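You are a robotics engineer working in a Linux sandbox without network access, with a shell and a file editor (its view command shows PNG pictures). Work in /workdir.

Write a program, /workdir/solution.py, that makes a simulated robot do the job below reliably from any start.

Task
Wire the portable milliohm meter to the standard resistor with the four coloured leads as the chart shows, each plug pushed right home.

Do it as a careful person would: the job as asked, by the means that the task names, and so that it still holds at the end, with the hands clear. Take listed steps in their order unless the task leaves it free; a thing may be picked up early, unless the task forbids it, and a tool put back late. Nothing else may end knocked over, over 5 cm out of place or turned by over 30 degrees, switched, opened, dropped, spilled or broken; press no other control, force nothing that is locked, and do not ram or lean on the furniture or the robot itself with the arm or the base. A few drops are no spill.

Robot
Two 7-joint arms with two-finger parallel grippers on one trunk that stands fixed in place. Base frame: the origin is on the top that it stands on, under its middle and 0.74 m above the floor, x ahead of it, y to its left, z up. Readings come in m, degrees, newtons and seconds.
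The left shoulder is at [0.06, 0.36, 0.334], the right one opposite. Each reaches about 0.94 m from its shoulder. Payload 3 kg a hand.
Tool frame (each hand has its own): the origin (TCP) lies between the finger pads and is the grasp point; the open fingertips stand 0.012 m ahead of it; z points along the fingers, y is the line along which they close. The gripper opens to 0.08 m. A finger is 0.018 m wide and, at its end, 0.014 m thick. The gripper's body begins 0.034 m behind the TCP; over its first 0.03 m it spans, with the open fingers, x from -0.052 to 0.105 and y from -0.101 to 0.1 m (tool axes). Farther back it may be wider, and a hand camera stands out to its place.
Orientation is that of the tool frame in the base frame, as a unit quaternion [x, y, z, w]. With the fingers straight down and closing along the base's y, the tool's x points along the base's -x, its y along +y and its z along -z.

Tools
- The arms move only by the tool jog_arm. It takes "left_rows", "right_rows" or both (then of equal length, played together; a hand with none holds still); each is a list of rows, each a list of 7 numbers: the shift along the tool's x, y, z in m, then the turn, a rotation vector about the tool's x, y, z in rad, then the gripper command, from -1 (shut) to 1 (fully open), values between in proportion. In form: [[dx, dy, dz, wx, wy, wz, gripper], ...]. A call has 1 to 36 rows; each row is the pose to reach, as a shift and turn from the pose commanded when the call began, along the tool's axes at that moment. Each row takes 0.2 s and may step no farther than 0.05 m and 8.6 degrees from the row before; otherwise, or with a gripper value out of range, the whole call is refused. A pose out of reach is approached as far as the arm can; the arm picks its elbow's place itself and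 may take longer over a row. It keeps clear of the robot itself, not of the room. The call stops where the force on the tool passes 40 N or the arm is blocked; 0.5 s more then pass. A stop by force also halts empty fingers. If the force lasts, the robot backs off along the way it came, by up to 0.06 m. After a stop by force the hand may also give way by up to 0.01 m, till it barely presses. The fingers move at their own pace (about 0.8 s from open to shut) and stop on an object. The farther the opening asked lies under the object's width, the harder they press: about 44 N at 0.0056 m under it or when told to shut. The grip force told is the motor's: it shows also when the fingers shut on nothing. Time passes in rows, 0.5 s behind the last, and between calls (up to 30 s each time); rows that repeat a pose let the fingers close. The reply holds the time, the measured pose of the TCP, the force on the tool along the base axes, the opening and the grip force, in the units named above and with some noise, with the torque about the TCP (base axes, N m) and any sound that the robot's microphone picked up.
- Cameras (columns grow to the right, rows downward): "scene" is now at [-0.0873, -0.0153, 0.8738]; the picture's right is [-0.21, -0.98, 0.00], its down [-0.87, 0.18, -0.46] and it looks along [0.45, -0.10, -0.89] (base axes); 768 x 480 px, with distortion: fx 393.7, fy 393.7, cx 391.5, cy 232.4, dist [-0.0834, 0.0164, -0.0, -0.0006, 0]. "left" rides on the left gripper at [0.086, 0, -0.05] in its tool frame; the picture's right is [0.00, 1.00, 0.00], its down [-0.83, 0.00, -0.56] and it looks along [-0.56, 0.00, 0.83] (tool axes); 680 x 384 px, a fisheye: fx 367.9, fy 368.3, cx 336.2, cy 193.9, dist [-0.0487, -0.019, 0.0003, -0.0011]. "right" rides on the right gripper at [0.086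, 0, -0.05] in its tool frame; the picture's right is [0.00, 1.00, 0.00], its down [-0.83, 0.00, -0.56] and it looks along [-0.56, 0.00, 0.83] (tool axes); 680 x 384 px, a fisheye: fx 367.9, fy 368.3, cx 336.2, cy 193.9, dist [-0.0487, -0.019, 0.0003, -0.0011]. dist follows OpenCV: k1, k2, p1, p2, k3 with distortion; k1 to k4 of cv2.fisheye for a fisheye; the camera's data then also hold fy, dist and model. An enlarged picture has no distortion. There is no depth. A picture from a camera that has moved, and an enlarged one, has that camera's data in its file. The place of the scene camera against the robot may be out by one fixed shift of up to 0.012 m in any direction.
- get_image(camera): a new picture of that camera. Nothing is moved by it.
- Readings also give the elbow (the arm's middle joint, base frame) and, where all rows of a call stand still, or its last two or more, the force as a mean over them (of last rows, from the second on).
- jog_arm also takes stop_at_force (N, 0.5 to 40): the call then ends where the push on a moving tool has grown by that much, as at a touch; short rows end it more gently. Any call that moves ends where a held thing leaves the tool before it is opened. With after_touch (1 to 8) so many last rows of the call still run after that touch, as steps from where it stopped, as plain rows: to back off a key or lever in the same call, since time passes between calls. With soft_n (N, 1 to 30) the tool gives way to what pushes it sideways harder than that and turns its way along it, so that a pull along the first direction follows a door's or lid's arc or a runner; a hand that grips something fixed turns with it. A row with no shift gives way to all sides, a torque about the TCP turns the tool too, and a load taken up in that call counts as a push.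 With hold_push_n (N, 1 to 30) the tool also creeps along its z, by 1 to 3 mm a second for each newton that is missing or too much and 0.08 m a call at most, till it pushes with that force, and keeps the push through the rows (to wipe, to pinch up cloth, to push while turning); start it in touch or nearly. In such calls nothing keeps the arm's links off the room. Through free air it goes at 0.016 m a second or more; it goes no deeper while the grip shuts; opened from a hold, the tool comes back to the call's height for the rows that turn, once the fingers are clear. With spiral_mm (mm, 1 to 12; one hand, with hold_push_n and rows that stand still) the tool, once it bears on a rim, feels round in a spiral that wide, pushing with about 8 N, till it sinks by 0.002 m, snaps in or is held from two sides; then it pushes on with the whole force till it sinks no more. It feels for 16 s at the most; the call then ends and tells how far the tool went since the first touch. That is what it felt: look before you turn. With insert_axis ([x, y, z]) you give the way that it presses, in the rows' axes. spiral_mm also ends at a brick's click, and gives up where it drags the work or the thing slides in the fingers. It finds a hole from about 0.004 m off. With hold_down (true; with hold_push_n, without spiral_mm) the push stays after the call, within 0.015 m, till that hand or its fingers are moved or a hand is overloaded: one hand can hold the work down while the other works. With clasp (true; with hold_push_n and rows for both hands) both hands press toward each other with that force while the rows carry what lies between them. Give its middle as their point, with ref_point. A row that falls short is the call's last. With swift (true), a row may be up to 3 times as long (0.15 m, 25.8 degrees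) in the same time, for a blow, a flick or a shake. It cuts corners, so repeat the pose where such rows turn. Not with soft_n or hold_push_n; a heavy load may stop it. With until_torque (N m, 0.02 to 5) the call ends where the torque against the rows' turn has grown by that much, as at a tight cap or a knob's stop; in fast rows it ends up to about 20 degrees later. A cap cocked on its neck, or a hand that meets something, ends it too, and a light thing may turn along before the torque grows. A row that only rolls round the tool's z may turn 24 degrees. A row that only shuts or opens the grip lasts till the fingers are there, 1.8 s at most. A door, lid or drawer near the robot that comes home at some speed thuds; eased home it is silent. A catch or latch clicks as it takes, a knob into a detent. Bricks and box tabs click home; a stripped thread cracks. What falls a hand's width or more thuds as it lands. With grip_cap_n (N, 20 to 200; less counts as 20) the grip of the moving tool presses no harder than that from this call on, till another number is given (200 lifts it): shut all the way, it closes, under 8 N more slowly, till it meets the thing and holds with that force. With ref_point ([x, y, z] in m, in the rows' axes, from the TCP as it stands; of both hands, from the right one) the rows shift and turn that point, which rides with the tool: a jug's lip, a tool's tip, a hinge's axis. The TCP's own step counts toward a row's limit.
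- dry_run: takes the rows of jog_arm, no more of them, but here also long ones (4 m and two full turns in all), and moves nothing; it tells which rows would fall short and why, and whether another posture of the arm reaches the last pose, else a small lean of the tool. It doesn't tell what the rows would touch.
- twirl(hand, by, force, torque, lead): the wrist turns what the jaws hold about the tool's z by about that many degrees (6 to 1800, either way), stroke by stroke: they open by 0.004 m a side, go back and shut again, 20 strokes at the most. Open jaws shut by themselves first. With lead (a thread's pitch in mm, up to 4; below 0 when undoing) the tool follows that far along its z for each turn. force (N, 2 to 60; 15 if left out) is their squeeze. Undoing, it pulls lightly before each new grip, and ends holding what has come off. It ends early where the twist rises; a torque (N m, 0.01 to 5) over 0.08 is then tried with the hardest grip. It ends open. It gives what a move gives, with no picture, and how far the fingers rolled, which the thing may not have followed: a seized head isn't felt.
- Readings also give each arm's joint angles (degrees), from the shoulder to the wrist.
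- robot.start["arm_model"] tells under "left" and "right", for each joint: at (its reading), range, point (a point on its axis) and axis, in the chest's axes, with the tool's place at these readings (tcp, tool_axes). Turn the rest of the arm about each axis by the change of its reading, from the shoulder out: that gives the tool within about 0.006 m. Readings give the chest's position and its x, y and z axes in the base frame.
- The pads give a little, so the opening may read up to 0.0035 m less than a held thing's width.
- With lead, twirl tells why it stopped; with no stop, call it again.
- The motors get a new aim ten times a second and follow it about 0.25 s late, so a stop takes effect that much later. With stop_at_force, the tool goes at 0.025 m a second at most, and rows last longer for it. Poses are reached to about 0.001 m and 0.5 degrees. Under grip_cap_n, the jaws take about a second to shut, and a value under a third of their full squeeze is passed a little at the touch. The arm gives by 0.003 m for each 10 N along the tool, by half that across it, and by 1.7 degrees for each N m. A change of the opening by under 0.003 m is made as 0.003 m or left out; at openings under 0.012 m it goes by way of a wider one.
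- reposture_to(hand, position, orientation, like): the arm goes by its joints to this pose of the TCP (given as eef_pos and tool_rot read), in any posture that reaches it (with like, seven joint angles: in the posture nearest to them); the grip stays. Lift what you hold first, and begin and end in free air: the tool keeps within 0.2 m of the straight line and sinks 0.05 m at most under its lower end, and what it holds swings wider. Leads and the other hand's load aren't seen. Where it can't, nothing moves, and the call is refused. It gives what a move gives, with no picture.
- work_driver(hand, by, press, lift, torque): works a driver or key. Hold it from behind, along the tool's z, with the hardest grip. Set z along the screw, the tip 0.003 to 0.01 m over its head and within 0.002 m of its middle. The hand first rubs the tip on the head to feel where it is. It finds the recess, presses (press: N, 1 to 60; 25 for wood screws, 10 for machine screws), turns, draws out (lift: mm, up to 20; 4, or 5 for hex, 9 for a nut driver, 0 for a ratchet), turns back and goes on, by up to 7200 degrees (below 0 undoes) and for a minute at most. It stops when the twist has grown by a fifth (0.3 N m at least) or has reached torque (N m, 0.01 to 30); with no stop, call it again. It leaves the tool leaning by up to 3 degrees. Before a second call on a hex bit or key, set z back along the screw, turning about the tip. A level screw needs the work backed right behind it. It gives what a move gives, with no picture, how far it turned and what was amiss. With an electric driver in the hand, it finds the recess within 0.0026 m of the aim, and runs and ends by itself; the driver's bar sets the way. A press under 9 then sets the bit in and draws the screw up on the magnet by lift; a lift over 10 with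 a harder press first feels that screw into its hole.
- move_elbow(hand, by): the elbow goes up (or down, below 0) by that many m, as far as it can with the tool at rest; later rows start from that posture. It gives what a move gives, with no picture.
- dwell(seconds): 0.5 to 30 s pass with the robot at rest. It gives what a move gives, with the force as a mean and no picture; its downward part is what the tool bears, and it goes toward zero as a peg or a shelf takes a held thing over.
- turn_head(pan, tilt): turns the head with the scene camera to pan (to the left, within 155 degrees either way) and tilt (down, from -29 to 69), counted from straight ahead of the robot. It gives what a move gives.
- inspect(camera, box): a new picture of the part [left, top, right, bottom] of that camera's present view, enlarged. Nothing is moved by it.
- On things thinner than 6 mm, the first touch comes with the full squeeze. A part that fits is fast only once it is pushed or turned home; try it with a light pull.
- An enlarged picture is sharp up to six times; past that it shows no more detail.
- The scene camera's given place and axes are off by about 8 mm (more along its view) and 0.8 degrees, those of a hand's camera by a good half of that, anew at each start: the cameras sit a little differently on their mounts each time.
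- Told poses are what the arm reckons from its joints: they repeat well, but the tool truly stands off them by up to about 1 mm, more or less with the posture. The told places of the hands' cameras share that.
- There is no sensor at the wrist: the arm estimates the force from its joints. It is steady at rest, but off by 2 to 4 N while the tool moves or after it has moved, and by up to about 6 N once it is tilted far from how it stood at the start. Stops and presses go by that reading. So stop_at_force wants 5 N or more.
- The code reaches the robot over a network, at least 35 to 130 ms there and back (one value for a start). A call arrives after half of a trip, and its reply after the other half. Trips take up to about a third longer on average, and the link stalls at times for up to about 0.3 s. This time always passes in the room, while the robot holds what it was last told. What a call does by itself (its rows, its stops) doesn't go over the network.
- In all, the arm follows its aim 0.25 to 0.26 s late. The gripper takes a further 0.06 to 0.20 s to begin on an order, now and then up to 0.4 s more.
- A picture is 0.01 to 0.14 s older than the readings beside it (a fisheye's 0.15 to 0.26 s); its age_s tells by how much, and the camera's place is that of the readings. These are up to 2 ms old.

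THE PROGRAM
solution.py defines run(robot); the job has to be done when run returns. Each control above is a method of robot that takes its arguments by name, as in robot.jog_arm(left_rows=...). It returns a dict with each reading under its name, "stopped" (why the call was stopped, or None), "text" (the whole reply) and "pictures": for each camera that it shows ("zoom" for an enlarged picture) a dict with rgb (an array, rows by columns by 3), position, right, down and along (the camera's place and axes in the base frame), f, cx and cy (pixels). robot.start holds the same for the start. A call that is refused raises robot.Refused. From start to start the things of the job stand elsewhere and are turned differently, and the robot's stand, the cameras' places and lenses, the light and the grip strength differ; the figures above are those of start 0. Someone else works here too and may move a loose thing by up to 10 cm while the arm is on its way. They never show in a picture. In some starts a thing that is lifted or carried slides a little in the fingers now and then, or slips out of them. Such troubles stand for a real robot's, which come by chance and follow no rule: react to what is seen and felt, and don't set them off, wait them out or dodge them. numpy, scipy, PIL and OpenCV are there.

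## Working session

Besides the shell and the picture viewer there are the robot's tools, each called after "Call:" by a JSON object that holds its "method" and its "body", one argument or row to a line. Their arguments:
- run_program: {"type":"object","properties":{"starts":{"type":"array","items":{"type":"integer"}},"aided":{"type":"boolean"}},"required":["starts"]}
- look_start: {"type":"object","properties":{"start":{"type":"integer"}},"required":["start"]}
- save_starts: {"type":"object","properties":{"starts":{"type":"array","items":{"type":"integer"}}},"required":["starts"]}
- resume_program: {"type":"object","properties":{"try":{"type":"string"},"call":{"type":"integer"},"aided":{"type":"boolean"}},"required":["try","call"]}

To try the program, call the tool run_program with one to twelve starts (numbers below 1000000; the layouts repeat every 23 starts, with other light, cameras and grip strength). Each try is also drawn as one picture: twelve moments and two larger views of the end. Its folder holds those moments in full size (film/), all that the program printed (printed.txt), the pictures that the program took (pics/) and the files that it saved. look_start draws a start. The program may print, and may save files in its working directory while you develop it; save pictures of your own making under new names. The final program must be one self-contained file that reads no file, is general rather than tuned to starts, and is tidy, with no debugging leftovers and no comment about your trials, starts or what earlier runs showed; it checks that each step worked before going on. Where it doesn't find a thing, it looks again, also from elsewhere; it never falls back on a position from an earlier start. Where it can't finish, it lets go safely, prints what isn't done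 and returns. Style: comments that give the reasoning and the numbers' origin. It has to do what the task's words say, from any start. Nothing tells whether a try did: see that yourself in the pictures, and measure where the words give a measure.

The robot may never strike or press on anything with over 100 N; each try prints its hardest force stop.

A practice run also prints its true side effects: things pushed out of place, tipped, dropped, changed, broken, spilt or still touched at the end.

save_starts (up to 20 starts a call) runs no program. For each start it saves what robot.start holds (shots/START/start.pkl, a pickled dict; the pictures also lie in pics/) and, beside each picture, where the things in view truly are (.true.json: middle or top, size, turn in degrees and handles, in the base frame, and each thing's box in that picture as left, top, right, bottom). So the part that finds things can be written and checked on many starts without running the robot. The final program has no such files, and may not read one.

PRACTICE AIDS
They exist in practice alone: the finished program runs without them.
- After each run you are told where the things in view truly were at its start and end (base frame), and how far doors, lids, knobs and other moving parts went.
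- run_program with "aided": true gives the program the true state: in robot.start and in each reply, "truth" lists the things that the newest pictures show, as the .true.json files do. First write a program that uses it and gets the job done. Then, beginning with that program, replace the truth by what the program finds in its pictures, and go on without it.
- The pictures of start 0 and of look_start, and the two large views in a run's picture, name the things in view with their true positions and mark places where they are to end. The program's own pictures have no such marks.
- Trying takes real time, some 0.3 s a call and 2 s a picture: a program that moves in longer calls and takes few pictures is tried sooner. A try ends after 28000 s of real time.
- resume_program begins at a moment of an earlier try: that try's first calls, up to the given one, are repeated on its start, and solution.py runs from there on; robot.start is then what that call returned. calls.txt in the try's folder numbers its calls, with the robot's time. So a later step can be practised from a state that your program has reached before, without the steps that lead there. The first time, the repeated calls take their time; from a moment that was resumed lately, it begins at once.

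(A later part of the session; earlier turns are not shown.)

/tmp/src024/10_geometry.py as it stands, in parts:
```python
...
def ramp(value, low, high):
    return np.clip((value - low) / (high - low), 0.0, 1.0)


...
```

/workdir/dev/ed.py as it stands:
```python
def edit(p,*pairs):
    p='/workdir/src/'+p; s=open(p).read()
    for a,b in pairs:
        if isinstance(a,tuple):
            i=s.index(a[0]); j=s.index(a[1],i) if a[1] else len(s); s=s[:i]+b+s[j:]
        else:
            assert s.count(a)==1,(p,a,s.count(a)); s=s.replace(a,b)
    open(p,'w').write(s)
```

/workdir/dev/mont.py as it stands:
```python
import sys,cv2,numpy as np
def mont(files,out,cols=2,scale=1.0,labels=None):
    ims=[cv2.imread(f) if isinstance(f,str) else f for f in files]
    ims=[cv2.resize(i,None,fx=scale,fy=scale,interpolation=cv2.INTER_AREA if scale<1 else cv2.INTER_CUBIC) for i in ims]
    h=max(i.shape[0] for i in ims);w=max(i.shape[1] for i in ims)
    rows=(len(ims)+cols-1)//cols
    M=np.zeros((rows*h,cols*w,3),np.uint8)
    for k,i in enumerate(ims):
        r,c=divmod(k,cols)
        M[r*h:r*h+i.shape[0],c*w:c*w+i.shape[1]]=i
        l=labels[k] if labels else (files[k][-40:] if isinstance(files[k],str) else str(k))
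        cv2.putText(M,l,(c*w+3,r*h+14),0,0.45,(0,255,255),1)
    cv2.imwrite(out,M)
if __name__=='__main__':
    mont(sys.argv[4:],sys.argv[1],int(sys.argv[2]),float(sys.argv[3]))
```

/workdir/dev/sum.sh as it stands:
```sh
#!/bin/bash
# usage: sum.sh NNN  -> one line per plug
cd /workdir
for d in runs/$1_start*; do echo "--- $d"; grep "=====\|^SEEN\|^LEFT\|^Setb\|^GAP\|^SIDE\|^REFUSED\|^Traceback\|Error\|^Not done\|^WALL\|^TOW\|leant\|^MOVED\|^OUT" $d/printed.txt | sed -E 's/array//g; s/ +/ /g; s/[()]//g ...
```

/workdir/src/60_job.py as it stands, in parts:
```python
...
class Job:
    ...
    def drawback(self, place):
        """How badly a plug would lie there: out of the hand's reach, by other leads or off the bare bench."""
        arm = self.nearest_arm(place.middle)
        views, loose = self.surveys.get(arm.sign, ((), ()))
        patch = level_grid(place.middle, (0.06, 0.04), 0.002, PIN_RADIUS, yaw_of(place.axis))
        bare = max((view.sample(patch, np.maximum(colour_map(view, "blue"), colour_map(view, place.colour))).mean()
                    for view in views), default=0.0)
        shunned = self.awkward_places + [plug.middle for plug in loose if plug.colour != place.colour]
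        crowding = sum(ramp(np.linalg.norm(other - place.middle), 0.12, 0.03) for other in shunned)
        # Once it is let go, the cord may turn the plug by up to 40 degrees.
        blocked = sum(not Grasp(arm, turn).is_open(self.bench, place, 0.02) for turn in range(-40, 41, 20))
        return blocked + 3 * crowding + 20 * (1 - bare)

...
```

```bash
cd /workdir/dev && cat > /tmp/e.py <<'E'
from ed import edit
edit('60_job.py',
('''        # Once it is let go, the cord may turn''','''        crowding += 2 * ramp(np.linalg.norm((arm.base - place.middle)[:2]), 0.24, 0.14)
        # Once it is let go, the cord may turn'''),
('''out of the hand's reach, by other leads or off the bare bench."""''','''out of reach, by other plugs or the arm's foot, or off the bare bench."""'''))
E
PYTHONPATH=. python3 /tmp/e.py && python3 t30.py '../runs/024*' | grep -A1 yellow | grep "^  " ; cd .. && bash dev/mk.sh; nproc; ls -d runs/022*
```

```text
    0.1s [([0.31, 0.45], -60, 3.5), ([0.41, 0.43], -75, 3.2), ([0.31, 0.42], -60, 5.3), ([0.4, 0.4], -75, 4.8)]
    0.1s [([0.35, 0.25], -75, 2.6), ([0.34, 0.21], -75, 3.4), ([0.36, 0.28], -75, 3.4), ([0.27, 0.3], -60, 4.6)]
    0.1s [([0.36, 0.28], -75, 4.0), ([0.35, 0.25], -75, 4.4), ([0.34, 0.21], -75, 5.2), ([0.43, 0.21], -90, 5.0)]
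    0.1s [([0.41, 0.43], -75, 4.2), ([0.4, 0.4], -75, 5.3), ([0.46, 0.33], -90, 5.1), ([0.39, 0.36], -75, 6.4)]
1534 solution.py
2
runs/022_start1
runs/022_start11
runs/022_start12
runs/022_start14
runs/022_start15
runs/022_start16
runs/022_start18
runs/022_start19
runs/022_start20
runs/022_start22
runs/022_start5
runs/022_start8
```

Call:
{"method": "run_program", "body": {
  "starts": [21,7,8,11,5,19,0,1,3,9,13,17],
  "aided": true
}}

```text
start 21: the program ran to its end; ended at 1534 s after 1015 calls; force stops 0; side effects: none; picture: runs/025_start21/film.png
truly, at the start (base frame, m): yellow test lead middle [0.251, 0.188, 0.003]; yellow banana plug middle [0.106, 0.241, 0.006], turned -103.0 degrees; yellow banana plug middle [0.097, 0.202, 0.006], turned -103.0 degrees; red test lead middle [0.328, 0.291, 0.003]; red banana plug middle [0.184, 0.234, 0.007], turned -61.0 degrees; red banana plug middle [0.202, 0.199, 0.006], turned -61.0 degrees; black test lead middle [0.346, -0.614, 0.003]; black banana plug middle [0.204, -0.547, 0.006], turned -104.0 degrees; black banana plug middle [0.195, -0.588, 0.006], turned -106.0 degrees; green test lead middle [0.219, -0.59, 0.003]; green banana plug middle [0.068, -0.629, 0.006], turned -68.0 degrees; green banana plug middle [0.084, -0.666, 0.006], turned -68.0 degrees; wiring chart middle [0.589, -0.15, 0.133], turned -90.0 degrees; portable milliohm meter middle [0.267, -0.1, 0.04], turned -90.0 degrees; four-wire kit board middle [0.322, -0.19, 0.006], turned -90.0 degrees; notebook middle [0.585, 0.255, 0.007], turned 2.0 degrees
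truly, at the end (base frame, m): yellow test lead middle [0.181, -0.185, 0.084]; yellow banana plug middle [0.239, -0.27, 0.075], turned -100.0 degrees; yellow banana plug middle [0.232, -0.078, 0.075], turned 106.0 degrees; red test lead middle [0.3, 0.118, 0.051]; red banana plug middle [0.347, 0.321, 0.007], turned -124.0 degrees; red banana plug middle [0.232, -0.033, 0.075], turned 89.0 degrees; black test lead middle [0.271, -0.285, 0.106]; black banana plug middle [0.297, -0.35, 0.075], turned 91.0 degrees; black banana plug middle [0.232, -0.168, 0.075], turned 98.0 degrees; green test lead middle [0.168, -0.235, 0.091]; green banana plug middle [0.232, -0.123, 0.075], turned 9.0 degrees; green banana plug middle [0.239, -0.35, 0.075], turned 77.0 degrees
truly, parts that move: tumble drum turns from 0 (shut) to 360 (open) degrees: 0 at the start, 0 to 0 on the way, 0 at the end

start 7: the program ran to its end; ended at 989 s after 656 calls; force stops 0; side effects: none; picture: runs/025_start7/film.png
truly, at the start (base frame, m): yellow test lead middle [0.407, 0.351, 0.003]; yellow banana plug middle [0.26, 0.3, 0.006], turned -63.0 degrees; yellow banana plug middle [0.278, 0.264, 0.006], turned -63.0 degrees; red test lead middle [0.236, 0.225, 0.003]; red banana plug middle [0.081, 0.229, 0.006], turned -84.0 degrees; red banana plug middle [0.085, 0.189, 0.006], turned -84.0 degrees; black test lead middle [0.246, -0.664, 0.003]; black banana plug middle [0.14, -0.554, 0.006], turned -124.0 degrees; black banana plug middle [0.107, -0.59, 0.006], turned -117.0 degrees; green test lead middle [0.293, -0.642, 0.004]; green banana plug middle [0.143, -0.636, 0.006], turned -78.0 degrees; green banana plug middle [0.139, -0.681, 0.006],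 turned -87.0 degrees; wiring chart middle [0.589, -0.15, 0.133], turned -90.0 degrees; notebook middle [0.585, 0.255, 0.007], turned 2.0 degrees; portable milliohm meter middle [0.267, -0.1, 0.04], turned -90.0 degrees; four-wire kit board middle [0.322, -0.19, 0.006], turned -90.0 degrees
truly, at the end (base frame, m): yellow test lead middle [0.188, -0.172, 0.092]; yellow banana plug middle [0.239, -0.27, 0.075], turned 175.0 degrees; yellow banana plug middle [0.232, -0.078, 0.075], turned 98.0 degrees; red test lead middle [0.206, -0.172, 0.118]; red banana plug middle [0.297, -0.271, 0.075], turned -90.0 degrees; red banana plug middle [0.232, -0.033, 0.075], turned 90.0 degrees; black test lead middle [0.19, -0.264, 0.08]; black banana plug middle [0.297, -0.35, 0.075], turned 90.0 degrees; black banana plug middle [0.232, -0.168, 0.075], turned -177.0 degrees; green test lead middle [0.196, -0.242, 0.098]; green banana plug middle [0.239, -0.35, 0.075], turned 94.0 degrees; green banana plug middle [0.232, -0.123, 0.075], turned 4.0 degrees
truly, parts that move: tumble drum turns from 0 (shut) to 360 (open) degrees: 0 at the start, 0 to 0 on the way, 0 at the end

start 8: the program ran to its end; ended at 858 s after 584 calls; force stops 0; side effects: none; picture: runs/025_start8/film.png
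truly, at the start (base frame, m): yellow test lead middle [0.322, 0.322, 0.003]; yellow banana plug middle [0.211, 0.43, 0.006], turned -127.0 degrees; yellow banana plug middle [0.187, 0.397, 0.006], turned -127.0 degrees; red test lead middle [0.451, 0.402, 0.003]; red banana plug middle [0.307, 0.416, 0.006], turned -96.0 degrees; red banana plug middle [0.303, 0.376, 0.006], turned -96.0 degrees; black test lead middle [0.427, -0.391, 0.003]; black banana plug middle [0.274, -0.416, 0.006], turned -73.0 degrees; black banana plug middle [0.285, -0.454, 0.006], turned -73.0 degrees; green test lead middle [0.382, -0.478, 0.003]; wiring chart middle [0.639, -0.02, 0.133], turned -90.0 degrees; notebook middle [0.635, 0.405, 0.007], turned 2.0 degrees; tumble drum middle [0.95, -0.371, 0.231], turned to 0.0 degrees (shut 0.0, open 360.0); standard resistor middle [0.317, -0.16, 0.04], turned -90.0 degrees; drum hatch middle [0.948, -0.251, 0.06], turned to 0.0 degrees (shut 0.0, open 110.0); portable milliohm meter middle [0.317, 0.05, 0.04], turned -90.0 degrees
truly, at the end (base frame, m): yellow test lead middle [0.222, -0.026, 0.077]; yellow banana plug middle [0.283, 0.072, 0.075], turned 94.0 degrees; yellow banana plug middle [0.289, -0.12, 0.075], turned 86.0 degrees; red test lead middle [0.252, -0.014, 0.125]; red banana plug middle [0.283, 0.117, 0.075], turned 90.0 degrees; red banana plug middle [0.347, -0.12, 0.075], turned -90.0 degrees; black test lead middle [0.237, -0.123, 0.082]; black banana plug middle [0.347, -0.2, 0.075], turned 90.0 degrees; black banana plug middle [0.283, -0.018, 0.075], turned -180.0 degrees; green test lead middle [0.22, -0.087, 0.091]; green banana plug middle [0.283, 0.027, 0.075], turned 93.0 degrees; green banana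 plug middle [0.289, -0.2, 0.075], turned 86.0 degrees
truly, parts that move: tumble drum turns from 0 (shut) to 360 (open) degrees: 0 at the start, 0 to 0 on the way, 0 at the end; drum hatch turns from 0 (shut) to 110 (open) degrees: 0 at the start, 0 to 0 on the way, 0 at the end

start 11: the program ran to its end; ended at 933 s after 641 calls; force stops 0; side effects: none; picture: runs/025_start11/film.png
truly, at the start (base frame, m): yellow test lead middle [0.352, 0.515, 0.003]; yellow banana plug middle [0.203, 0.472, 0.006], turned -66.0 degrees; yellow banana plug middle [0.22, 0.435, 0.006], turned -66.0 degrees; red test lead middle [0.47, 0.357, 0.003]; red banana plug middle [0.334, 0.362, 0.006], turned -85.0 degrees; red banana plug middle [0.338, 0.323, 0.006], turned -85.0 degrees; black test lead middle [0.276, -0.516, 0.003]; black banana plug middle [0.151, -0.426, 0.006], turned -117.0 degrees; black banana plug middle [0.131, -0.461, 0.006], turned -120.0 degrees; green test lead middle [0.398, -0.553, 0.003]; green banana plug middle [0.242, -0.551, 0.006], turned -85.0 degrees; green banana plug middle [0.251, -0.595, 0.006], turned -87.0 degrees; wiring chart middle [0.639, 0.0, 0.133], turned -90.0 degrees; notebook middle [0.635, 0.405, 0.007], turned 2.0 degrees; portable milliohm meter middle [0.317, 0.05, 0.04], turned -90.0 degrees; four-wire kit board middle [0.372, -0.04, 0.006], turned -90.0 degrees
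truly, at the end (base frame, m): yellow test lead middle [0.229, -0.04, 0.08]; yellow banana plug middle [0.289, -0.12, 0.075], turned -91.0 degrees; yellow banana plug middle [0.282, 0.072, 0.075], turned 95.0 degrees; red test lead middle [0.261, -0.021, 0.099]; red banana plug middle [0.282, 0.117, 0.075], turned 91.0 degrees; red banana plug middle [0.348, -0.12, 0.075], turned -90.0 degrees; black test lead middle [0.245, -0.114, 0.113]; black banana plug middle [0.282, -0.017, 0.075], turned 1.0 degrees; black banana plug middle [0.347, -0.2, 0.075], turned 0.0 degrees; green test lead middle [0.234, -0.079, 0.096]; green banana plug middle [0.289, -0.2, 0.075], turned 87.0 degrees; green banana plug middle [0.282, 0.028, 0.075], turned -88.0 degrees

start 5: the program ran to its end; ended at 1317 s after 891 calls; force stops 0; side effects: kelvin black lead is still touched; picture: runs/025_start5/film.png
truly, at the start (base frame, m): yellow test lead middle [0.235, 0.277, 0.003]; yellow banana plug middle [0.093, 0.215, 0.006], turned -59.0 degrees; yellow banana plug middle [0.114, 0.18, 0.006], turned -59.0 degrees; red test lead middle [0.41, 0.195, 0.003]; red banana plug middle [0.28, 0.254, 0.006], turned -84.0 degrees; red banana plug middle [0.284, 0.214, 0.006], turned -84.0 degrees; black test lead middle [0.331, -0.59, 0.003]; black banana plug middle [0.178, -0.561, 0.006], turned -93.0 degrees; black banana plug middle [0.176, -0.601, 0.006], turned -93.0 degrees; green test lead middle [0.41, -0.679, 0.003]; green banana plug middle [0.262, -0.634, 0.006], turned -99.0 degrees; green banana plug middle [0.255, -0.673, 0.006], turned -99.0 degrees; wiring chart middle [0.591, -0.157, 0.133], turned -89.0 degrees; standard resistor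 middle [0.267, -0.31, 0.04], turned -90.0 degrees; four-wire kit board middle [0.322, -0.19, 0.006], turned -90.0 degrees; portable milliohm meter middle [0.267, -0.1, 0.04], turned -90.0 degrees
truly, at the end (base frame, m): yellow test lead middle [0.18, -0.186, 0.083]; yellow banana plug middle [0.24, -0.27, 0.075], turned -103.0 degrees; yellow banana plug middle [0.232, -0.078, 0.075], turned 113.0 degrees; red test lead middle [0.215, -0.169, 0.13]; red banana plug middle [0.298, -0.27, 0.075], turned -92.0 degrees; red banana plug middle [0.232, -0.033, 0.075], turned 90.0 degrees; black test lead middle [0.194, -0.264, 0.098]; black banana plug middle [0.233, -0.168, 0.075], turned 11.0 degrees; black banana plug middle [0.298, -0.35, 0.075], turned 76.0 degrees; green test lead middle [0.17, -0.229, 0.089]; green banana plug middle [0.232, -0.123, 0.075], turned -79.0 degrees; green banana plug middle [0.24, -0.35, 0.075], turned 71.0 degrees
truly, parts that move: tumble drum turns from 0 (shut) to 360 (open) degrees: 0 at the start, 0 to 0 on the way, 0 at the end

start 19: the program ran to its end; ended at 828 s after 531 calls; force stops 0; side effects: none; picture: runs/025_start19/film.png
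truly, at the start (base frame, m): yellow test lead middle [0.235, 0.134, 0.003]; yellow banana plug middle [0.111, 0.227, 0.006], turned -119.0 degrees; yellow banana plug middle [0.091, 0.192, 0.006], turned -119.0 degrees; red test lead middle [0.42, 0.209, 0.003]; red banana plug middle [0.312, 0.252, 0.006], turned -129.0 degrees; red banana plug middle [0.287, 0.221, 0.006], turned -128.0 degrees; black test lead middle [0.24, -0.647, 0.003]; black banana plug middle [0.107, -0.592, 0.006], turned -123.0 degrees; black banana plug middle [0.085, -0.626, 0.006], turned -123.0 degrees; green test lead middle [0.35, -0.762, 0.003]; green banana plug middle [0.227, -0.669, 0.006], turned -120.0 degrees; green banana plug middle [0.207, -0.704, 0.006], turned -120.0 degrees; standard resistor middle [0.267, -0.31, 0.04], turned -90.0 degrees; wiring chart middle [0.589, -0.15, 0.133], turned -90.0 degrees; four-wire kit board middle [0.322, -0.19, 0.006], turned -90.0 degrees; portable milliohm meter middle [0.267, -0.1, 0.04], turned -90.0 degrees
truly, at the end (base frame, m): yellow test lead middle [0.168, -0.186, 0.083]; yellow banana plug middle [0.232, -0.078, 0.075], turned 96.0 degrees; yellow banana plug middle [0.239, -0.27, 0.075], turned -94.0 degrees; red test lead middle [0.236, -0.146, 0.101]; red banana plug middle [0.232, -0.033, 0.075], turned 89.0 degrees; red banana plug middle [0.298, -0.27, 0.075], turned -90.0 degrees; black test lead middle [0.219, -0.259, 0.117]; black banana plug middle [0.298, -0.35, 0.075], turned 89.0 degrees; black banana plug middle [0.233, -0.168, 0.075], turned 90.0 degrees; green test lead middle [0.227, -0.262, 0.091]; green banana plug middle [0.239, -0.35, 0.075], turned 91.0 degrees; green banana plug middle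 [0.233, -0.123, 0.075], turned -179.0 degrees
truly, parts that move: tumble drum turns from 0 (shut) to 360 (open) degrees: 0 at the start, 0 to 0 on the way, 0 at the end

start 0: the program ran to its end; ended at 800 s after 558 calls; force stops 0; side effects: none; picture: runs/025_start0/film.png
truly, at the start (base frame, m): yellow test lead middle [0.48, 0.479, 0.003]; yellow banana plug middle [0.392, 0.461, 0.006], turned -111.0 degrees; yellow banana plug middle [0.378, 0.423, 0.006], turned -111.0 degrees; red test lead middle [0.447, 0.361, 0.003]; red banana plug middle [0.299, 0.368, 0.006], turned -96.0 degrees; red banana plug middle [0.295, 0.328, 0.006], turned -96.0 degrees; black test lead middle [0.298, -0.448, 0.003]; black banana plug middle [0.143, -0.44, 0.006], turned -86.0 degrees; black banana plug middle [0.146, -0.48, 0.006], turned -86.0 degrees; green test lead middle [0.267, -0.596, 0.003]; green banana plug middle [0.131, -0.523, 0.006], turned -111.0 degrees; green banana plug middle [0.116, -0.56, 0.006], turned -111.0 degrees; wiring chart middle [0.639, 0.0, 0.133], turned -90.0 degrees; portable milliohm meter middle [0.317, 0.05, 0.04], turned -90.0 degrees; notebook middle [0.635, 0.405, 0.007], turned 2.0 degrees; four-wire kit board middle [0.372, -0.04, 0.006], turned -90.0 degrees
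truly, at the end (base frame, m): yellow test lead middle [0.265, 0.014, 0.089]; yellow banana plug middle [0.282, 0.072, 0.075], turned 96.0 degrees; yellow banana plug middle [0.289, -0.12, 0.075], turned -88.0 degrees; red test lead middle [0.25, -0.017, 0.105]; red banana plug middle [0.347, -0.12, 0.075], turned 0.0 degrees; red banana plug middle [0.282, 0.117, 0.075], turned 90.0 degrees; black test lead middle [0.249, -0.105, 0.092]; black banana plug middle [0.282, -0.018, 0.075], turned -90.0 degrees; black banana plug middle [0.347, -0.2, 0.075], turned 89.0 degrees; green test lead middle [0.233, -0.084, 0.08]; green banana plug middle [0.289, -0.2, 0.075], turned 87.0 degrees; green banana plug middle [0.282, 0.027, 0.075], turned -88.0 degrees

start 1: the program ran to its end; ended at 868 s after 588 calls; force stops 0; side effects: none; picture: runs/025_start1/film.png
truly, at the start (base frame, m): yellow test lead middle [0.439, 0.466, 0.009]; yellow banana plug middle [0.286, 0.465, 0.006], turned -83.0 degrees; yellow banana plug middle [0.291, 0.426, 0.006], turned -83.0 degrees; red test lead middle [0.399, 0.436, 0.003]; red banana plug middle [0.262, 0.364, 0.006], turned -55.0 degrees; red banana plug middle [0.285, 0.332, 0.006], turned -55.0 degrees; black test lead middle [0.314, -0.483, 0.003]; green test lead middle [0.391, -0.608, 0.003]; green banana plug middle [0.252, -0.539, 0.006], turned -109.0 degrees; green banana plug middle [0.239, -0.577, 0.006], turned -109.0 degrees; wiring chart middle [0.592, -0.003, 0.133], turned -89.0 degrees; notebook middle [0.585, 0.405, 0.007], turned 2.0 degrees; tumble drum middle [0.9, -0.371, 0.231], turned to 0.0 degrees (shut 0.0, open 360.0); standard resistor middle [0.267, -0.16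, 0.04], turned -90.0 degrees
truly, at the end (base frame, m): yellow test lead middle [0.172, -0.024, 0.085]; yellow banana plug middle [0.232, 0.072, 0.075], turned 95.0 degrees; yellow banana plug middle [0.239, -0.12, 0.075], turned 87.0 degrees; red test lead middle [0.198, -0.021, 0.124]; red banana plug middle [0.232, 0.117, 0.075], turned 90.0 degrees; red banana plug middle [0.298, -0.12, 0.075], turned -91.0 degrees; black test lead middle [0.194, -0.117, 0.095]; black banana plug middle [0.232, -0.017, 0.075], turned 93.0 degrees; black banana plug middle [0.297, -0.2, 0.075], turned 89.0 degrees; green test lead middle [0.183, -0.083, 0.081]; green banana plug middle [0.239, -0.2, 0.075], turned 86.0 degrees; green banana plug middle [0.232, 0.027, 0.075], turned -88.0 degrees
truly, parts that move: tumble drum turns from 0 (shut) to 360 (open) degrees: 0 at the start, 0 to 0 on the way, 0 at the end

start 3: the program ran to its end; ended at 918 s after 583 calls; force stops 0; side effects: none; picture: runs/025_start3/film.png
truly, at the start (base frame, m): yellow test lead middle [0.453, 0.578, -0.002]; yellow banana plug middle [0.312, 0.514, 0.006], turned -58.0 degrees; yellow banana plug middle [0.334, 0.48, 0.006], turned -58.0 degrees; red test lead middle [0.43, 0.37, 0.003]; red banana plug middle [0.276, 0.389, 0.006], turned -90.0 degrees; red banana plug middle [0.276, 0.349, 0.006], turned -90.0 degrees; black test lead middle [0.333, -0.477, 0.003]; black banana plug middle [0.185, -0.43, 0.006], turned -100.0 degrees; black banana plug middle [0.178, -0.469, 0.006], turned -100.0 degrees; green test lead middle [0.457, -0.553, 0.003]; green banana plug middle [0.303, -0.544, 0.006], turned -86.0 degrees; green banana plug middle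 [0.306, -0.584, 0.006], turned -86.0 degrees; wiring chart middle [0.639, 0.0, 0.133], turned -90.0 degrees; notebook middle [0.635, 0.405, 0.007], turned 2.0 degrees; standard resistor middle [0.317, -0.16, 0.04], turned -90.0 degrees; portable milliohm meter middle [0.317, 0.05, 0.04], turned -90.0 degrees
truly, at the end (base frame, m): yellow test lead middle [0.229, -0.036, 0.083]; yellow banana plug middle [0.289, -0.12, 0.075], turned -93.0 degrees; yellow banana plug middle [0.282, 0.072, 0.075], turned 96.0 degrees; red test lead middle [0.246, -0.022, 0.125]; red banana plug middle [0.282, 0.117, 0.075], turned 91.0 degrees; red banana plug middle [0.347, -0.12, 0.075], turned -90.0 degrees; black test lead middle [0.253, -0.109, 0.091]; black banana plug middle [0.347, -0.2, 0.075], turned 89.0 degrees; black banana plug middle [0.282, -0.018, 0.075], turned -89.0 degrees; green test lead middle [0.22, -0.086, 0.09]; green banana plug middle [0.282, 0.027, 0.075], turned 92.0 degrees; green banana plug middle [0.289, -0.2, 0.075], turned 87.0 degrees

start 9: the program ran to its end; ended at 786 s after 521 calls; force stops 0; side effects: none; picture: runs/025_start9/film.png
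truly, at the start (base frame, m): yellow test lead middle [0.332, 0.351, 0.004]; yellow banana plug middle [0.2, 0.428, 0.006], turned -110.0 degrees; yellow banana plug middle [0.18, 0.393, 0.006], turned -113.0 degrees; red test lead middle [0.371, 0.338, 0.004]; red banana plug middle [0.216, 0.341, 0.006], turned -87.0 degrees; red banana plug middle [0.221, 0.299, 0.006], turned -85.0 degrees; black test lead middle [0.467, -0.553, 0.003]; black banana plug middle [0.328, -0.484, 0.006], turned -109.0 degrees; black banana plug middle [0.315, -0.522, 0.006], turned -109.0 degrees; green test lead middle [0.361, -0.445, 0.005]; green banana plug middle [0.216, -0.494, 0.006], turned -62.0 degrees; green banana plug middle [0.235, -0.529, 0.006], turned -62.0 degrees; wiring chart middle [0.639, -0.05, 0.133], turned -90.0 degrees; standard resistor middle [0.317, -0.21, 0.04], turned -90.0 degrees; notebook middle [0.635, 0.355, 0.007], turned 2.0 degrees; portable milliohm meter middle [0.317, 0.0, 0.04], turned -90.0 degrees
truly, at the end (base frame, m): yellow test lead middle [0.22, -0.08, 0.076]; yellow banana plug middle [0.282, 0.022, 0.075], turned 95.0 degrees; yellow banana plug middle [0.289, -0.17, 0.075], turned 177.0 degrees; red test lead middle [0.29, -0.033, 0.09]; red banana plug middle [0.348, -0.171, 0.075], turned 89.0 degrees; red banana plug middle [0.282, 0.067, 0.075], turned 90.0 degrees; black test lead middle [0.242, -0.166, 0.097]; black banana plug middle [0.282, -0.068, 0.075], turned 2.0 degrees; black banana plug middle [0.347, -0.25, 0.075], turned 88.0 degrees; green test lead middle [0.222, -0.136, 0.089]; green banana plug middle [0.282, -0.023, 0.075], turned 3.0 degrees; green banana plug middle [0.289, -0.25, 0.075], turned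 87.0 degrees
truly, parts that move: tumble drum turns from 0 (shut) to 360 (open) degrees: 0 at the start, 0 to 0 on the way, 0 at the end

start 13: the program ran to its end; ended at 970 s after 671 calls; force stops 0; side effects: none; picture: runs/025_start13/film.png
truly, at the start (base frame, m): yellow test lead middle [0.324, 0.391, 0.003]; yellow banana plug middle [0.186, 0.436, 0.006], turned -117.0 degrees; yellow banana plug middle [0.168, 0.401, 0.006], turned -117.0 degrees; red test lead middle [0.45, 0.352, 0.003]; red banana plug middle [0.315, 0.364, 0.006], turned -112.0 degrees; red banana plug middle [0.3, 0.326, 0.006], turned -112.0 degrees; black test lead middle [0.492, -0.541, 0.003]; black banana plug middle [0.372, -0.436, 0.006], turned -125.0 degrees; black banana plug middle [0.357, -0.474, 0.006], turned -120.0 degrees; green test lead middle [0.463, -0.564, 0.004]; green banana plug middle [0.315, -0.516, 0.006], turned -102.0 degrees; green banana plug middle [0.309, -0.555, 0.006], turned -102.0 degrees; wiring chart middle [0.642, 0.058, 0.133], turned -89.0 degrees; notebook middle [0.635, 0.405, 0.007], turned 2.0 degrees; standard resistor middle [0.317, -0.16, 0.04], turned -90.0 degrees; portable milliohm meter middle [0.317, 0.05, 0.04], turned -90.0 degrees
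truly, at the end (base frame, m): yellow test lead middle [0.274, 0.037, 0.089]; yellow banana plug middle [0.284, 0.073, 0.075], turned 86.0 degrees; yellow banana plug middle [0.29, -0.12, 0.075], turned 177.0 degrees; red test lead middle [0.313, 0.008, 0.108]; red banana plug middle [0.348, -0.12, 0.075], turned -90.0 degrees; red banana plug middle [0.283, 0.117, 0.077], turned 89.0 degrees; black test lead middle [0.241, -0.089, 0.086]; black banana plug middle [0.348, -0.2, 0.075], turned 87.0 degrees; black banana plug middle [0.284, -0.018, 0.077], turned -177.0 degrees; green test lead middle [0.23, -0.092, 0.074]; green banana plug middle [0.283, 0.027, 0.075], turned 94.0 degrees; green banana plug middle [0.29, -0.2, 0.075], turned 85.0 degrees

start 17: the program ran to its end; ended at 862 s after 611 calls; force stops 0; side effects: none; picture: runs/025_start17/film.png
truly, at the start (base frame, m): yellow test lead middle [0.446, 0.401, 0.003]; yellow banana plug middle [0.326, 0.5, 0.006], turned -122.0 degrees; yellow banana plug middle [0.305, 0.466, 0.006], turned -122.0 degrees; red test lead middle [0.366, 0.349, 0.003]; red banana plug middle [0.227, 0.418, 0.006], turned -109.0 degrees; red banana plug middle [0.214, 0.38, 0.006], turned -109.0 degrees; black test lead middle [0.358, -0.407, 0.003]; black banana plug middle [0.203, -0.414, 0.006], turned -80.0 degrees; black banana plug middle [0.21, -0.453, 0.006], turned -80.0 degrees; green test lead middle [0.503, -0.494, 0.003]; green banana plug middle [0.365, -0.564, 0.006], turned -56.0 degrees; green banana plug middle [0.387, -0.597, 0.006], turned -56.0 degrees; notebook middle [0.635, 0.405, 0.007], turned 2.0 degrees; wiring chart middle [0.639, 0.0, 0.133], turned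 -90.0 degrees; tumble drum middle [0.95, -0.371, 0.231], turned to 0.0 degrees (shut 0.0, open 360.0); standard resistor middle [0.317, -0.16, 0.04], turned -90.0 degrees
truly, at the end (base frame, m): yellow test lead middle [0.23, -0.036, 0.083]; yellow banana plug middle [0.289, -0.12, 0.075], turned -93.0 degrees; yellow banana plug middle [0.282, 0.072, 0.075], turned 97.0 degrees; red test lead middle [0.288, 0.011, 0.13]; red banana plug middle [0.348, -0.12, 0.075], turned -180.0 degrees; red banana plug middle [0.282, 0.117, 0.075], turned 90.0 degrees; black test lead middle [0.252, -0.114, 0.093]; black banana plug middle [0.347, -0.2, 0.075], turned 88.0 degrees; black banana plug middle [0.282, -0.018, 0.075], turned -87.0 degrees; green test lead middle [0.219, -0.084, 0.09]; green banana plug middle [0.282, 0.027, 0.075], turned 5.0 degrees; green banana plug middle [0.289, -0.2, 0.075], turned 86.0 degrees
truly, parts that move: tumble drum turns from 0 (shut) to 360 (open) degrees: 0 at the start, 0 to 0 on the way, 0 at the end
```

```bash
cd /workdir && bash dev/sum.sh 025 900 | sed -E 's/ own \[[^a]*acr/ acr/g; s/SIDE [-0-9. ]*True;//g; s/LEFT \[[-0-9.]* [-0-9.]* /L[/g'
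```

```text
--- runs/025_start0

 yellow U+ left;SEEN 45 s45 [0. 14.8] acr 3 ;L[9.7];GAP 0.1 snap;
 yellow P1 left;SEEN 48 s45 [-0.6 15.3] acr 5 ;L[10.9];GAP 0.0 snap;
 green P2 right;SEEN 46 s49 [1.4 13.9] acr 2 ;L[10.7];GAP 0.2 snap;TOW Plug 5.5 [0.295 -0.513 0.006] right 180.0 25.0 0.0;
 green U- right;SEEN 40 s54 [-1.1 14.2] acr 3 ;L[10.7];GAP 0.1 snap;
 black C2 right;SEEN 49 s48 [1.3 14.7] acr 1 ;L[10.5];GAP 0.1 snap;
 black I- right;SEEN 43 s51 [0.5 12.5] acr 1 ;L[10.1];GAP 0.1 snap;
 red I+ left;SEEN 42 s50 [-0.4 14.4] acr 1 ;L[11.1];GAP -0.3 snap;TOW Plug 6.0 [0.347 0.283 0.006] left 180.0 25.0 0.0;
 red C1 left;SEEN 42 s55 [1.3 14.6] acr 0 ;L[9.9];GAP 0.2 snap;WALL 1973 SIM 800.5;

--- runs/025_start1

 yellow U+ left;SEEN 40 s52 [-0. 15.1] acr 3 ;L[10.];GAP 0.2 snap;TOW Plug 4.9 [0.3 0.409 0.006] left 180.0 43.0 0.0;
 yellow P1 left;SEEN 41 s51 [-0.5 14.2] acr 5 ;L[10.8];GAP 0.0 snap;
 green P2 right;SEEN 41 s47 [0.8 15.2] acr 2 ;L[10.8];GAP -0.2 snap;
 green U- right;SEEN 51 s53 [1.2 12.6] acr 3 ;L[10.8];GAP -0.5 snap;
 black C2 right;SEEN 46 s50 [1.2 14.4] acr 1 ;L[10.3];GAP -0.5 snap;TOW Plug 6.6 [0.259 -0.511 0.006] right 180.0 43.0 0.0;
 black I- right;SEEN 40 s52 [0.7 14.9] acr 2 ;L[11.1];GAP -0.4 snap;
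 red I+ left;SEEN 41 s50 [-0.3 15.2] acr 1 ;L[10.1];GAP 0.2 snap;TOW Plug 5.2 [0.299 0.359 0.006] left 180.0 43.0 0.0;
 red C1 left;SEEN 44 s57 [2.5 16.1] acr 0 ;L[10.2];GAP -0.2 snap;WALL 1941 SIM 868.1;

--- runs/025_start11

 yellow U+ left;SEEN 43 s50 [-0.7 14.5] acr 3 ;L[10.];GAP -0.1 snap;TOW Plug 5.4 [0.286 0.446 0.006] left 180.0 43.0 0.0;
 yellow P1 left;SEEN 40 s55 [-2.9 15.8] acr 5 ;L[10.6];GAP -0.1 snap;
 green P2 right;Setback: the right arm stopped in row 4 right hand: the held thing left the tool; the commanded pose is now the measured one;
 green P2 right;SEEN 46 s52 [-1.8 15.3] acr 2 ;L[10.2];GAP -0.1 snap;
 green U- right;SEEN 42 s50 [-1.7 16.] acr 3 ;L[10.6];GAP 0.2 snap;Setback: something is in the way at the black lead;Setback: the black plug is not where it was seen;TOW Plug 9.6 [0.144 -0.476 0.006] right 0.0 43.0 -0.034;
 black C2 right;SEEN 47 s47 [3.5 16.8] acr 1 ;L[9.7];GAP 0.1 snap;
 black I- right;SEEN 45 s51 [0.1 13.8] acr 1 ;L[10.2];GAP 0.0 snap;
 red I+ left;SEEN 48 s49 [0.4 14.2] acr 1 ;L[11.4];GAP 0.0 snap;
 red C1 left;SEEN 43 s53 [0.5 14.8] acr 0 ;L[10.2];GAP -0.1 snap;WALL 1981 SIM 932.5;

--- runs/025_start13

 yellow U+ left;SEEN 40 s51 [0.2 14.1] acr 3 ;L[10.9];GAP -0.1 snap;
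 yellow P1 left;SEEN 59 s44 [2.6 13.2] acr 5 ;Setback: the yellow plug has turned too far in the fingers;
 yellow P1 left;SEEN 40 s53 [1.5 15.9] acr 5 ;L[10.9];GAP -0.3 snap;
 green P2 right;SEEN 41 s52 [0.6 14.6] acr 2 ;L[11.2];GAP 0.0 snap;TOW Plug 6.1 [0.296 -0.45 0.006] right 180.0 43.0 0.0;
 green U- right;SEEN 40 s55 [0.4 15.6] acr 1 ;L[9.9];GAP -0.2 snap;
 black C2 right;SEEN 47 s47 [0.1 17.1] acr 1 ;L[10.];GAP -0.4 snap;
 black I- right;SEEN 44 s52 [-0.6 13.] acr 1 ;L[19.6];SEEN 43 s50 [-1. 12.6] acr 1 ;L[11.2];GAP 1.3 ;GAP 1.0 ;
 red I+ left;SEEN 48 s54 [1.2 15.6] acr 1 ;L[19.5];SEEN 47 s54 [1. 15.7] acr 1 ;L[19.4];SEEN 47 s54 [0.8 15.7] acr 1 ;L[11.];GAP 3.3 ;GAP 3.5 ;GAP 2.7 ;GAP 3.2 ;GAP 3.1 ;
 red C1 left;SEEN 41 s52 [-0.2 14.4] acr 0 ;L[9.6];GAP 0.0 snap;Not done: the plug in socket I+ was not seen to be right home.;WALL 2423 SIM 970.2;

--- runs/025_start17

 yellow U+ left;SEEN 43 s51 [1.2 15.] acr 3 ;L[10.3];GAP -0.1 snap;
 yellow P1 left;SEEN 40 s52 [-1.3 14.7] acr 5 ;L[14.1];SEEN 40 s52 [-1.5 14.5] acr 5 ;L[10.3];GAP -0.1 snap;
 green P2 right;SEEN 45 s48 [-0.6 13.7] acr 2 ;L[10.8];GAP 0.5 snap;
 green U- right;SEEN 40 s50 [0.8 13.6] acr 3 ;L[11.9];GAP 0.1 snap;
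 black C2 right;SEEN 42 s44 [-1.5 14.6] acr 1 ;L[10.7];GAP -0.1 snap;
 black I- right;SEEN 44 s47 [0.1 13.6] acr 2 ;L[10.8];GAP 0.1 snap;
 red I+ left;SEEN 41 s49 [-0. 14.3] acr 1 ;L[16.3];SEEN 44 s50 [0.8 14.1] acr 1 ;L[14.8];SEEN 44 s49 [0.7 14.4] acr 1 ;L[10.7];GAP 0.1 snap;TOW Plug 4.7 [0.317 0.45 0.006] left 180.0 25.0 0.0;
 red C1 left;SEEN 60 s53 [-3.2 16.1] acr 0 ;Setback: the red plug has turned too far in the fingers;
 red C1 left;SEEN 50 s50 [1.5 13.7] acr 0 ;L[10.3];GAP -0.1 snap;WALL 2098 SIM 861.8;

--- runs/025_start19

 yellow U+ left;SEEN 40 s52 [-0.9 14.5] acr 3 ;L[10.6];GAP -0.1 snap;
 yellow P1 left;SEEN 42 s49 [-0.4 12.9] acr 5 ;L[11.1];GAP -0.1 snap;
 green P2 right;SEEN 41 s53 [-1. 17.3] acr 2 ;L[11.6];GAP -0.3 snap;
 green U- right;SEEN 37 s53 [1.8 15.6] acr 3 ;L[10.7];GAP -0.3 snap;
 black C2 right;SEEN 40 s45 [0.5 16.1] acr 1 ;L[10.2];GAP -0.6 snap;TOW Plug 6.2 [0.302 -0.637 0.006] right 0.0 0.0 0.0;
 black I- right;SEEN 40 s47 [-0.4 15.6] acr 1 ;L[9.7];GAP 0.0 snap;
 red I+ left;SEEN 40 s49 [-1. 13.6] acr 1 ;L[10.5];GAP 0.0 snap;
 red C1 left;SEEN 46 s50 [0.8 11.9] acr 0 ;L[10.6];GAP -0.3 snap;WALL 2035 SIM 828.0;

--- runs/025_start21

 yellow U+ left;SEEN 41 s52 [-0. 13.8] acr 3 ;L[9.6];GAP 0.3 snap;
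 yellow P1 left;SEEN 46 s50 [1.8 13.6] acr 5 ;L[9.7];GAP 0.6 snap;
 green P2 right;SEEN 41 s50 [1.1 16.4] acr 2 ;L[10.7];GAP 0.2 snap;
 green U- right;SEEN 43 s53 [1.8 16.] acr 3 ;L[10.7];GAP -0.1 snap;TOW Plug 9.5 [0.093 -0.578 0.006] right 0.0 43.0 0.026;
 black C2 right;SEEN 44 s45 [0.7 16.] acr 1 ;L[10.];GAP 0.2 snap;
 black I- right;SEEN 40 s50 [1.3 17.7] acr 2 ;L[10.1];GAP 0.1 snap;
 red I+ left;SEEN 41 s49 [0. 13.6] acr 2 ;L[10.2];GAP 0.2 snap;
 red C1 left;SEEN 47 s50 [2.5 11.2] acr 0 ;SEEN 54 s47 [3.6 10.7] acr 0 ;Setback: the red plug or socket C1 cannot be seen;
 red C1 left;SEEN 49 s52 [3.1 12.6] acr 0 ;SEEN 49 s52 [3.2 12.5] acr 0 ;Setback: the red plug or socket C1 cannot be seen;
 red C1 left;SEEN 50 s47 [4.6 11.] acr 0 ;SEEN 49 s46 [4.8 11.1] acr 0 ;Setback: the red plug or socket C1 cannot be seen;
 red C1 left;SEEN 40 s54 [1.9 13.4] acr 0 ;SEEN 40 s47 [1.8 13.2] acr 0 ;Setback: the red plug or socket C1 cannot be seen;
 red C1 left;SEEN 43 s54 [1.8 13.2] acr 0 ;SEEN 48 s52 [3.9 13.9] acr 0 ;Setback: the red plug or socket C1 cannot be seen;
 red C1 left;SEEN 44 s52 [3.2 12.9] acr 0 ;SEEN 44 s49 [3.4 12.9] acr 0 ;Setback: the red plug or socket C1 cannot be seen;
 red C1 left;SEEN 41 s53 [0.8 13.7] acr 0 ;SEEN 42 s48 [1.3 13.6] acr 0 ;Setback: the red plug or socket C1 cannot be seen;
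 red C1 left;SEEN 48 s45 [3.1 13.1] acr 0 ;SEEN 48 s52 [3.4 12.7] acr 0 ;Setback: the red plug or socket C1 cannot be seen;
 red C1 left;SEEN 43 s46 [2.9 12.8] acr 0 ;SEEN 43 s52 [2.4 13.] acr 0 ;Setback: the red plug or socket C1 cannot be seen;
 red C1 left;SEEN 52 s57 [-3.2 17.3] acr 0 ;SEEN 60 s42 [-2.1 17.1] acr 0 ;Setback: the red plug or socket C1 cannot be seen;Not done: the red lead does not join I+ and C1.;WALL 4625 SIM 1534.0;

--- runs/025_start3

 yellow U+ left;SEEN 40 s50 [-0.4 14.1] acr 3 ;L[10.1];GAP 0.3 snap;
 yellow P1 left;SEEN 40 s55 [-0. 17.8] acr 5 ;L[10.4];GAP 0.4 snap;
 green P2 right;Setback: the right arm stopped in row 5 right hand: the held thing left the tool; the commanded pose is now the measured one;
 green P2 right;SEEN 40 s53 [0.2 15.] acr 2 ;L[10.3];GAP 0.1 snap;TOW Plug 5.7 [0.346 -0.494 0.006] right 0.0 0.0 0.0;TOW Plug 5.8 [0.477 -0.446 0.006] right 0.0 0.0 0.0;
 green U- right;SEEN 50 s52 [0.3 14.8] acr 3 ;L[11.2];GAP -0.2 snap;
 black C2 right;SEEN 46 s42 [1.6 14.3] acr 1 ;L[9.5];GAP 0.0 snap;
 black I- right;SEEN 51 s52 [1.4 12.6] acr 1 ;L[10.5];GAP -0.4 snap;
 red I+ left;SEEN 43 s51 [-0.3 14.] acr 1 ;L[10.];GAP 0.0 snap;
 red C1 left;SEEN 44 s55 [1.2 15.] acr 0 ;L[10.4];GAP 0.0 snap;WALL 1943 SIM 918.2;

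--- runs/025_start5
TOW Plug 10.0 [0.119 0.183 0.006] left -25.0 50.0 0.0;
 yellow U+ left;SEEN 42 s50 [0.5 13.4] acr 3 ;L[10.9];GAP -0.1 snap;
 yellow P1 left;SEEN 31 s45 [-2.1 11.2] acr 5 ;L[13.2];SEEN 31 s45 [-2.1 11.] acr 5 ;L[10.7];GAP -0.1 snap;
 green P2 right;SEEN 44 s51 [-0.7 14.3] acr 2 ;L[9.5];GAP -0.1 snap;
 green U- right;SEEN 40 s54 [0.7 15.7] acr 3 ;L[10.1];GAP -0.1 snap;
 black C2 right;SEEN 42 s46 [-0.2 14.4] acr 1 ;L[11.1];GAP -0.1 snap;
 black I- right;SEEN 42 s48 [-0.7 14.2] acr 2 ;L[9.3];GAP 0.0 snap;Setback: something is in the way at the red lead;TOW Cord 17.0 [0.334 0.215 0.006] left 0.0 0.0 0.0;
 red I+ left;SEEN 56 s49 [-1.5 15.2] acr 2 ;L[11.1];GAP 0.0 snap;TOW Plug 6.0 [0.286 0.141 0.006] left 0.0 0.0 0.0;
 red C1 left;SEEN 48 s53 [1.4 15.8] acr 0 ;L[10.5];GAP -0.4 snap;WALL 5565 SIM 1316.5;

--- runs/025_start7

 yellow U+ left;SEEN 44 s52 [-1. 15.4] acr 3 ;L[11.2];GAP -0.1 snap;
 yellow P1 left;SEEN 66 s54 [-1.6 17.] acr 5 ;Setback: the yellow plug has turned too far in the fingers;
 yellow P1 left;SEEN 50 s47 [1.5 12.5] acr 5 NOPIN;SEEN 50 s49 [1.5 12.5] acr 5 ;L[10.3];GAP 0.0 snap;
 green P2 right;SEEN 42 s53 [-0.7 16.4] acr 2 ;L[10.5];GAP 0.1 snap;
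 green U- right;SEEN 59 s48 [1.4 14.1] acr 3 ;Setback: the green plug has turned too far in the fingers;
 green U- right;SEEN 48 s50 [2.1 13.] acr 3 ;L[10.4];GAP 0.0 snap;
 black C2 right;SEEN 44 s47 [1.4 14.4] acr 1 ;L[10.5];GAP 0.1 snap;
 black I- right;SEEN 48 s48 [1.9 15.5] acr 2 ;L[10.3];GAP -0.1 snap;TOW Plug 11.1 [0.078 0.229 0.006] left -40.0 50.0 0.0;TOW Plug 11.4 [0.091 0.189 0.006] left -12.0 50.0 -0.034;
 red I+ left;SEEN 40 s53 [-0.5 13.9] acr 1 ;L[10.4];GAP -0.3 snap;TOW Plug 5.4 [0.32 0.117 0.006] left 0.0 0.0 0.0;
 red C1 left;SEEN 47 s52 [1.4 12.1] acr 0 ;L[10.3];GAP 0.0 snap;WALL 3432 SIM 989.2;

--- runs/025_start8

 yellow U+ left;SEEN 44 s49 [-1.3 13.] acr 3 ;L[11.1];GAP -0.1 snap;TOW Plug 5.7 [0.338 0.423 0.006] left 180.0 43.0 0.0;
 yellow P1 left;SEEN 40 s54 [-1. 15.1] acr 5 ;L[9.8];GAP -0.1 snap;
 green P2 right;SEEN 40 s52 [-0.9 14.2] acr 2 ;L[12.4];GAP -0.2 snap;TOW Plug 5.4 [0.281 -0.476 0.006] right 180.0 43.0 0.0;
 green U- right;SEEN 45 s52 [-0.7 14.8] acr 3 ;L[10.9];GAP -0.1 snap;
 black C2 right;SEEN 46 s45 [-1.7 14.] acr 1 ;L[10.9];GAP -0.2 snap;
 black I- right;SEEN 40 s51 [-1.1 14.7] acr 1 ;L[11.1];GAP -0.1 snap;TOW Plug 7.3 [0.312 0.41 0.006] left 0.0 43.0 0.026;
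 red I+ left;SEEN 40 s51 [-0.2 14.6] acr 2 ;L[9.6];GAP -0.4 snap;
 red C1 left;SEEN 45 s54 [1.8 15.3] acr 0 ;L[10.1];GAP 0.0 snap;WALL 1857 SIM 858.0;

--- runs/025_start9

 yellow U+ left;SEEN 40 s50 [0.4 14.5] acr 3 ;L[10.4];GAP -0.1 snap;
 yellow P1 left;SEEN 50 s55 [2.8 15.9] acr 5 ;L[10.3];GAP 0.2 snap;
 green P2 right;SEEN 48 s54 [2. 15.] acr 2 ;L[10.7];GAP -0.3 snap;
 green U- right;SEEN 48 s58 [1.2 16.] acr 3 ;L[10.6];GAP -0.3 snap;
 black C2 right;SEEN 40 s51 [1. 16.1] acr 1 ;L[8.7];GAP -0.6 snap;
 black I- right;SEEN 46 s54 [0.7 13.7] acr 1 ;L[10.9];GAP -0.3 snap;
 red I+ left;SEEN 40 s52 [-0.5 13.4] acr 2 ;L[17.3];SEEN 44 s51 [0.7 13.8] acr 2 ;L[16.3];SEEN 44 s51 [0.5 13.7] acr 2 ;L[10.9];GAP -0.1 snap;
 red C1 left;SEEN 53 s54 [4.1 15.8] acr 0 ;L[10.2];GAP 0.0 snap;WALL 1677 SIM 786.1;
```

```bash
cd /workdir && ls runs/025_start21/*take_aim.png | tail -60 | head -12; python3 dev/mont.py /tmp/m.png 6 0.45 $(ls runs/025_start21/x[5-9]*take_aim.png | tail -60 | head -12) $(ls runs/025_start21/x[5-9]*check_kit.png | tail -2)
```

```text
runs/025_start21/x448_right_take_aim.png
runs/025_start21/x496_left_take_aim.png
runs/025_start21/x498_right_take_aim.png
runs/025_start21/x499_right_take_aim.png
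runs/025_start21/x503_left_take_aim.png
runs/025_start21/x504_right_take_aim.png
runs/025_start21/x505_right_take_aim.png
runs/025_start21/x551_left_take_aim.png
runs/025_start21/x553_right_take_aim.png
runs/025_start21/x554_right_take_aim.png
runs/025_start21/x558_left_take_aim.png
runs/025_start21/x559_right_take_aim.png
```

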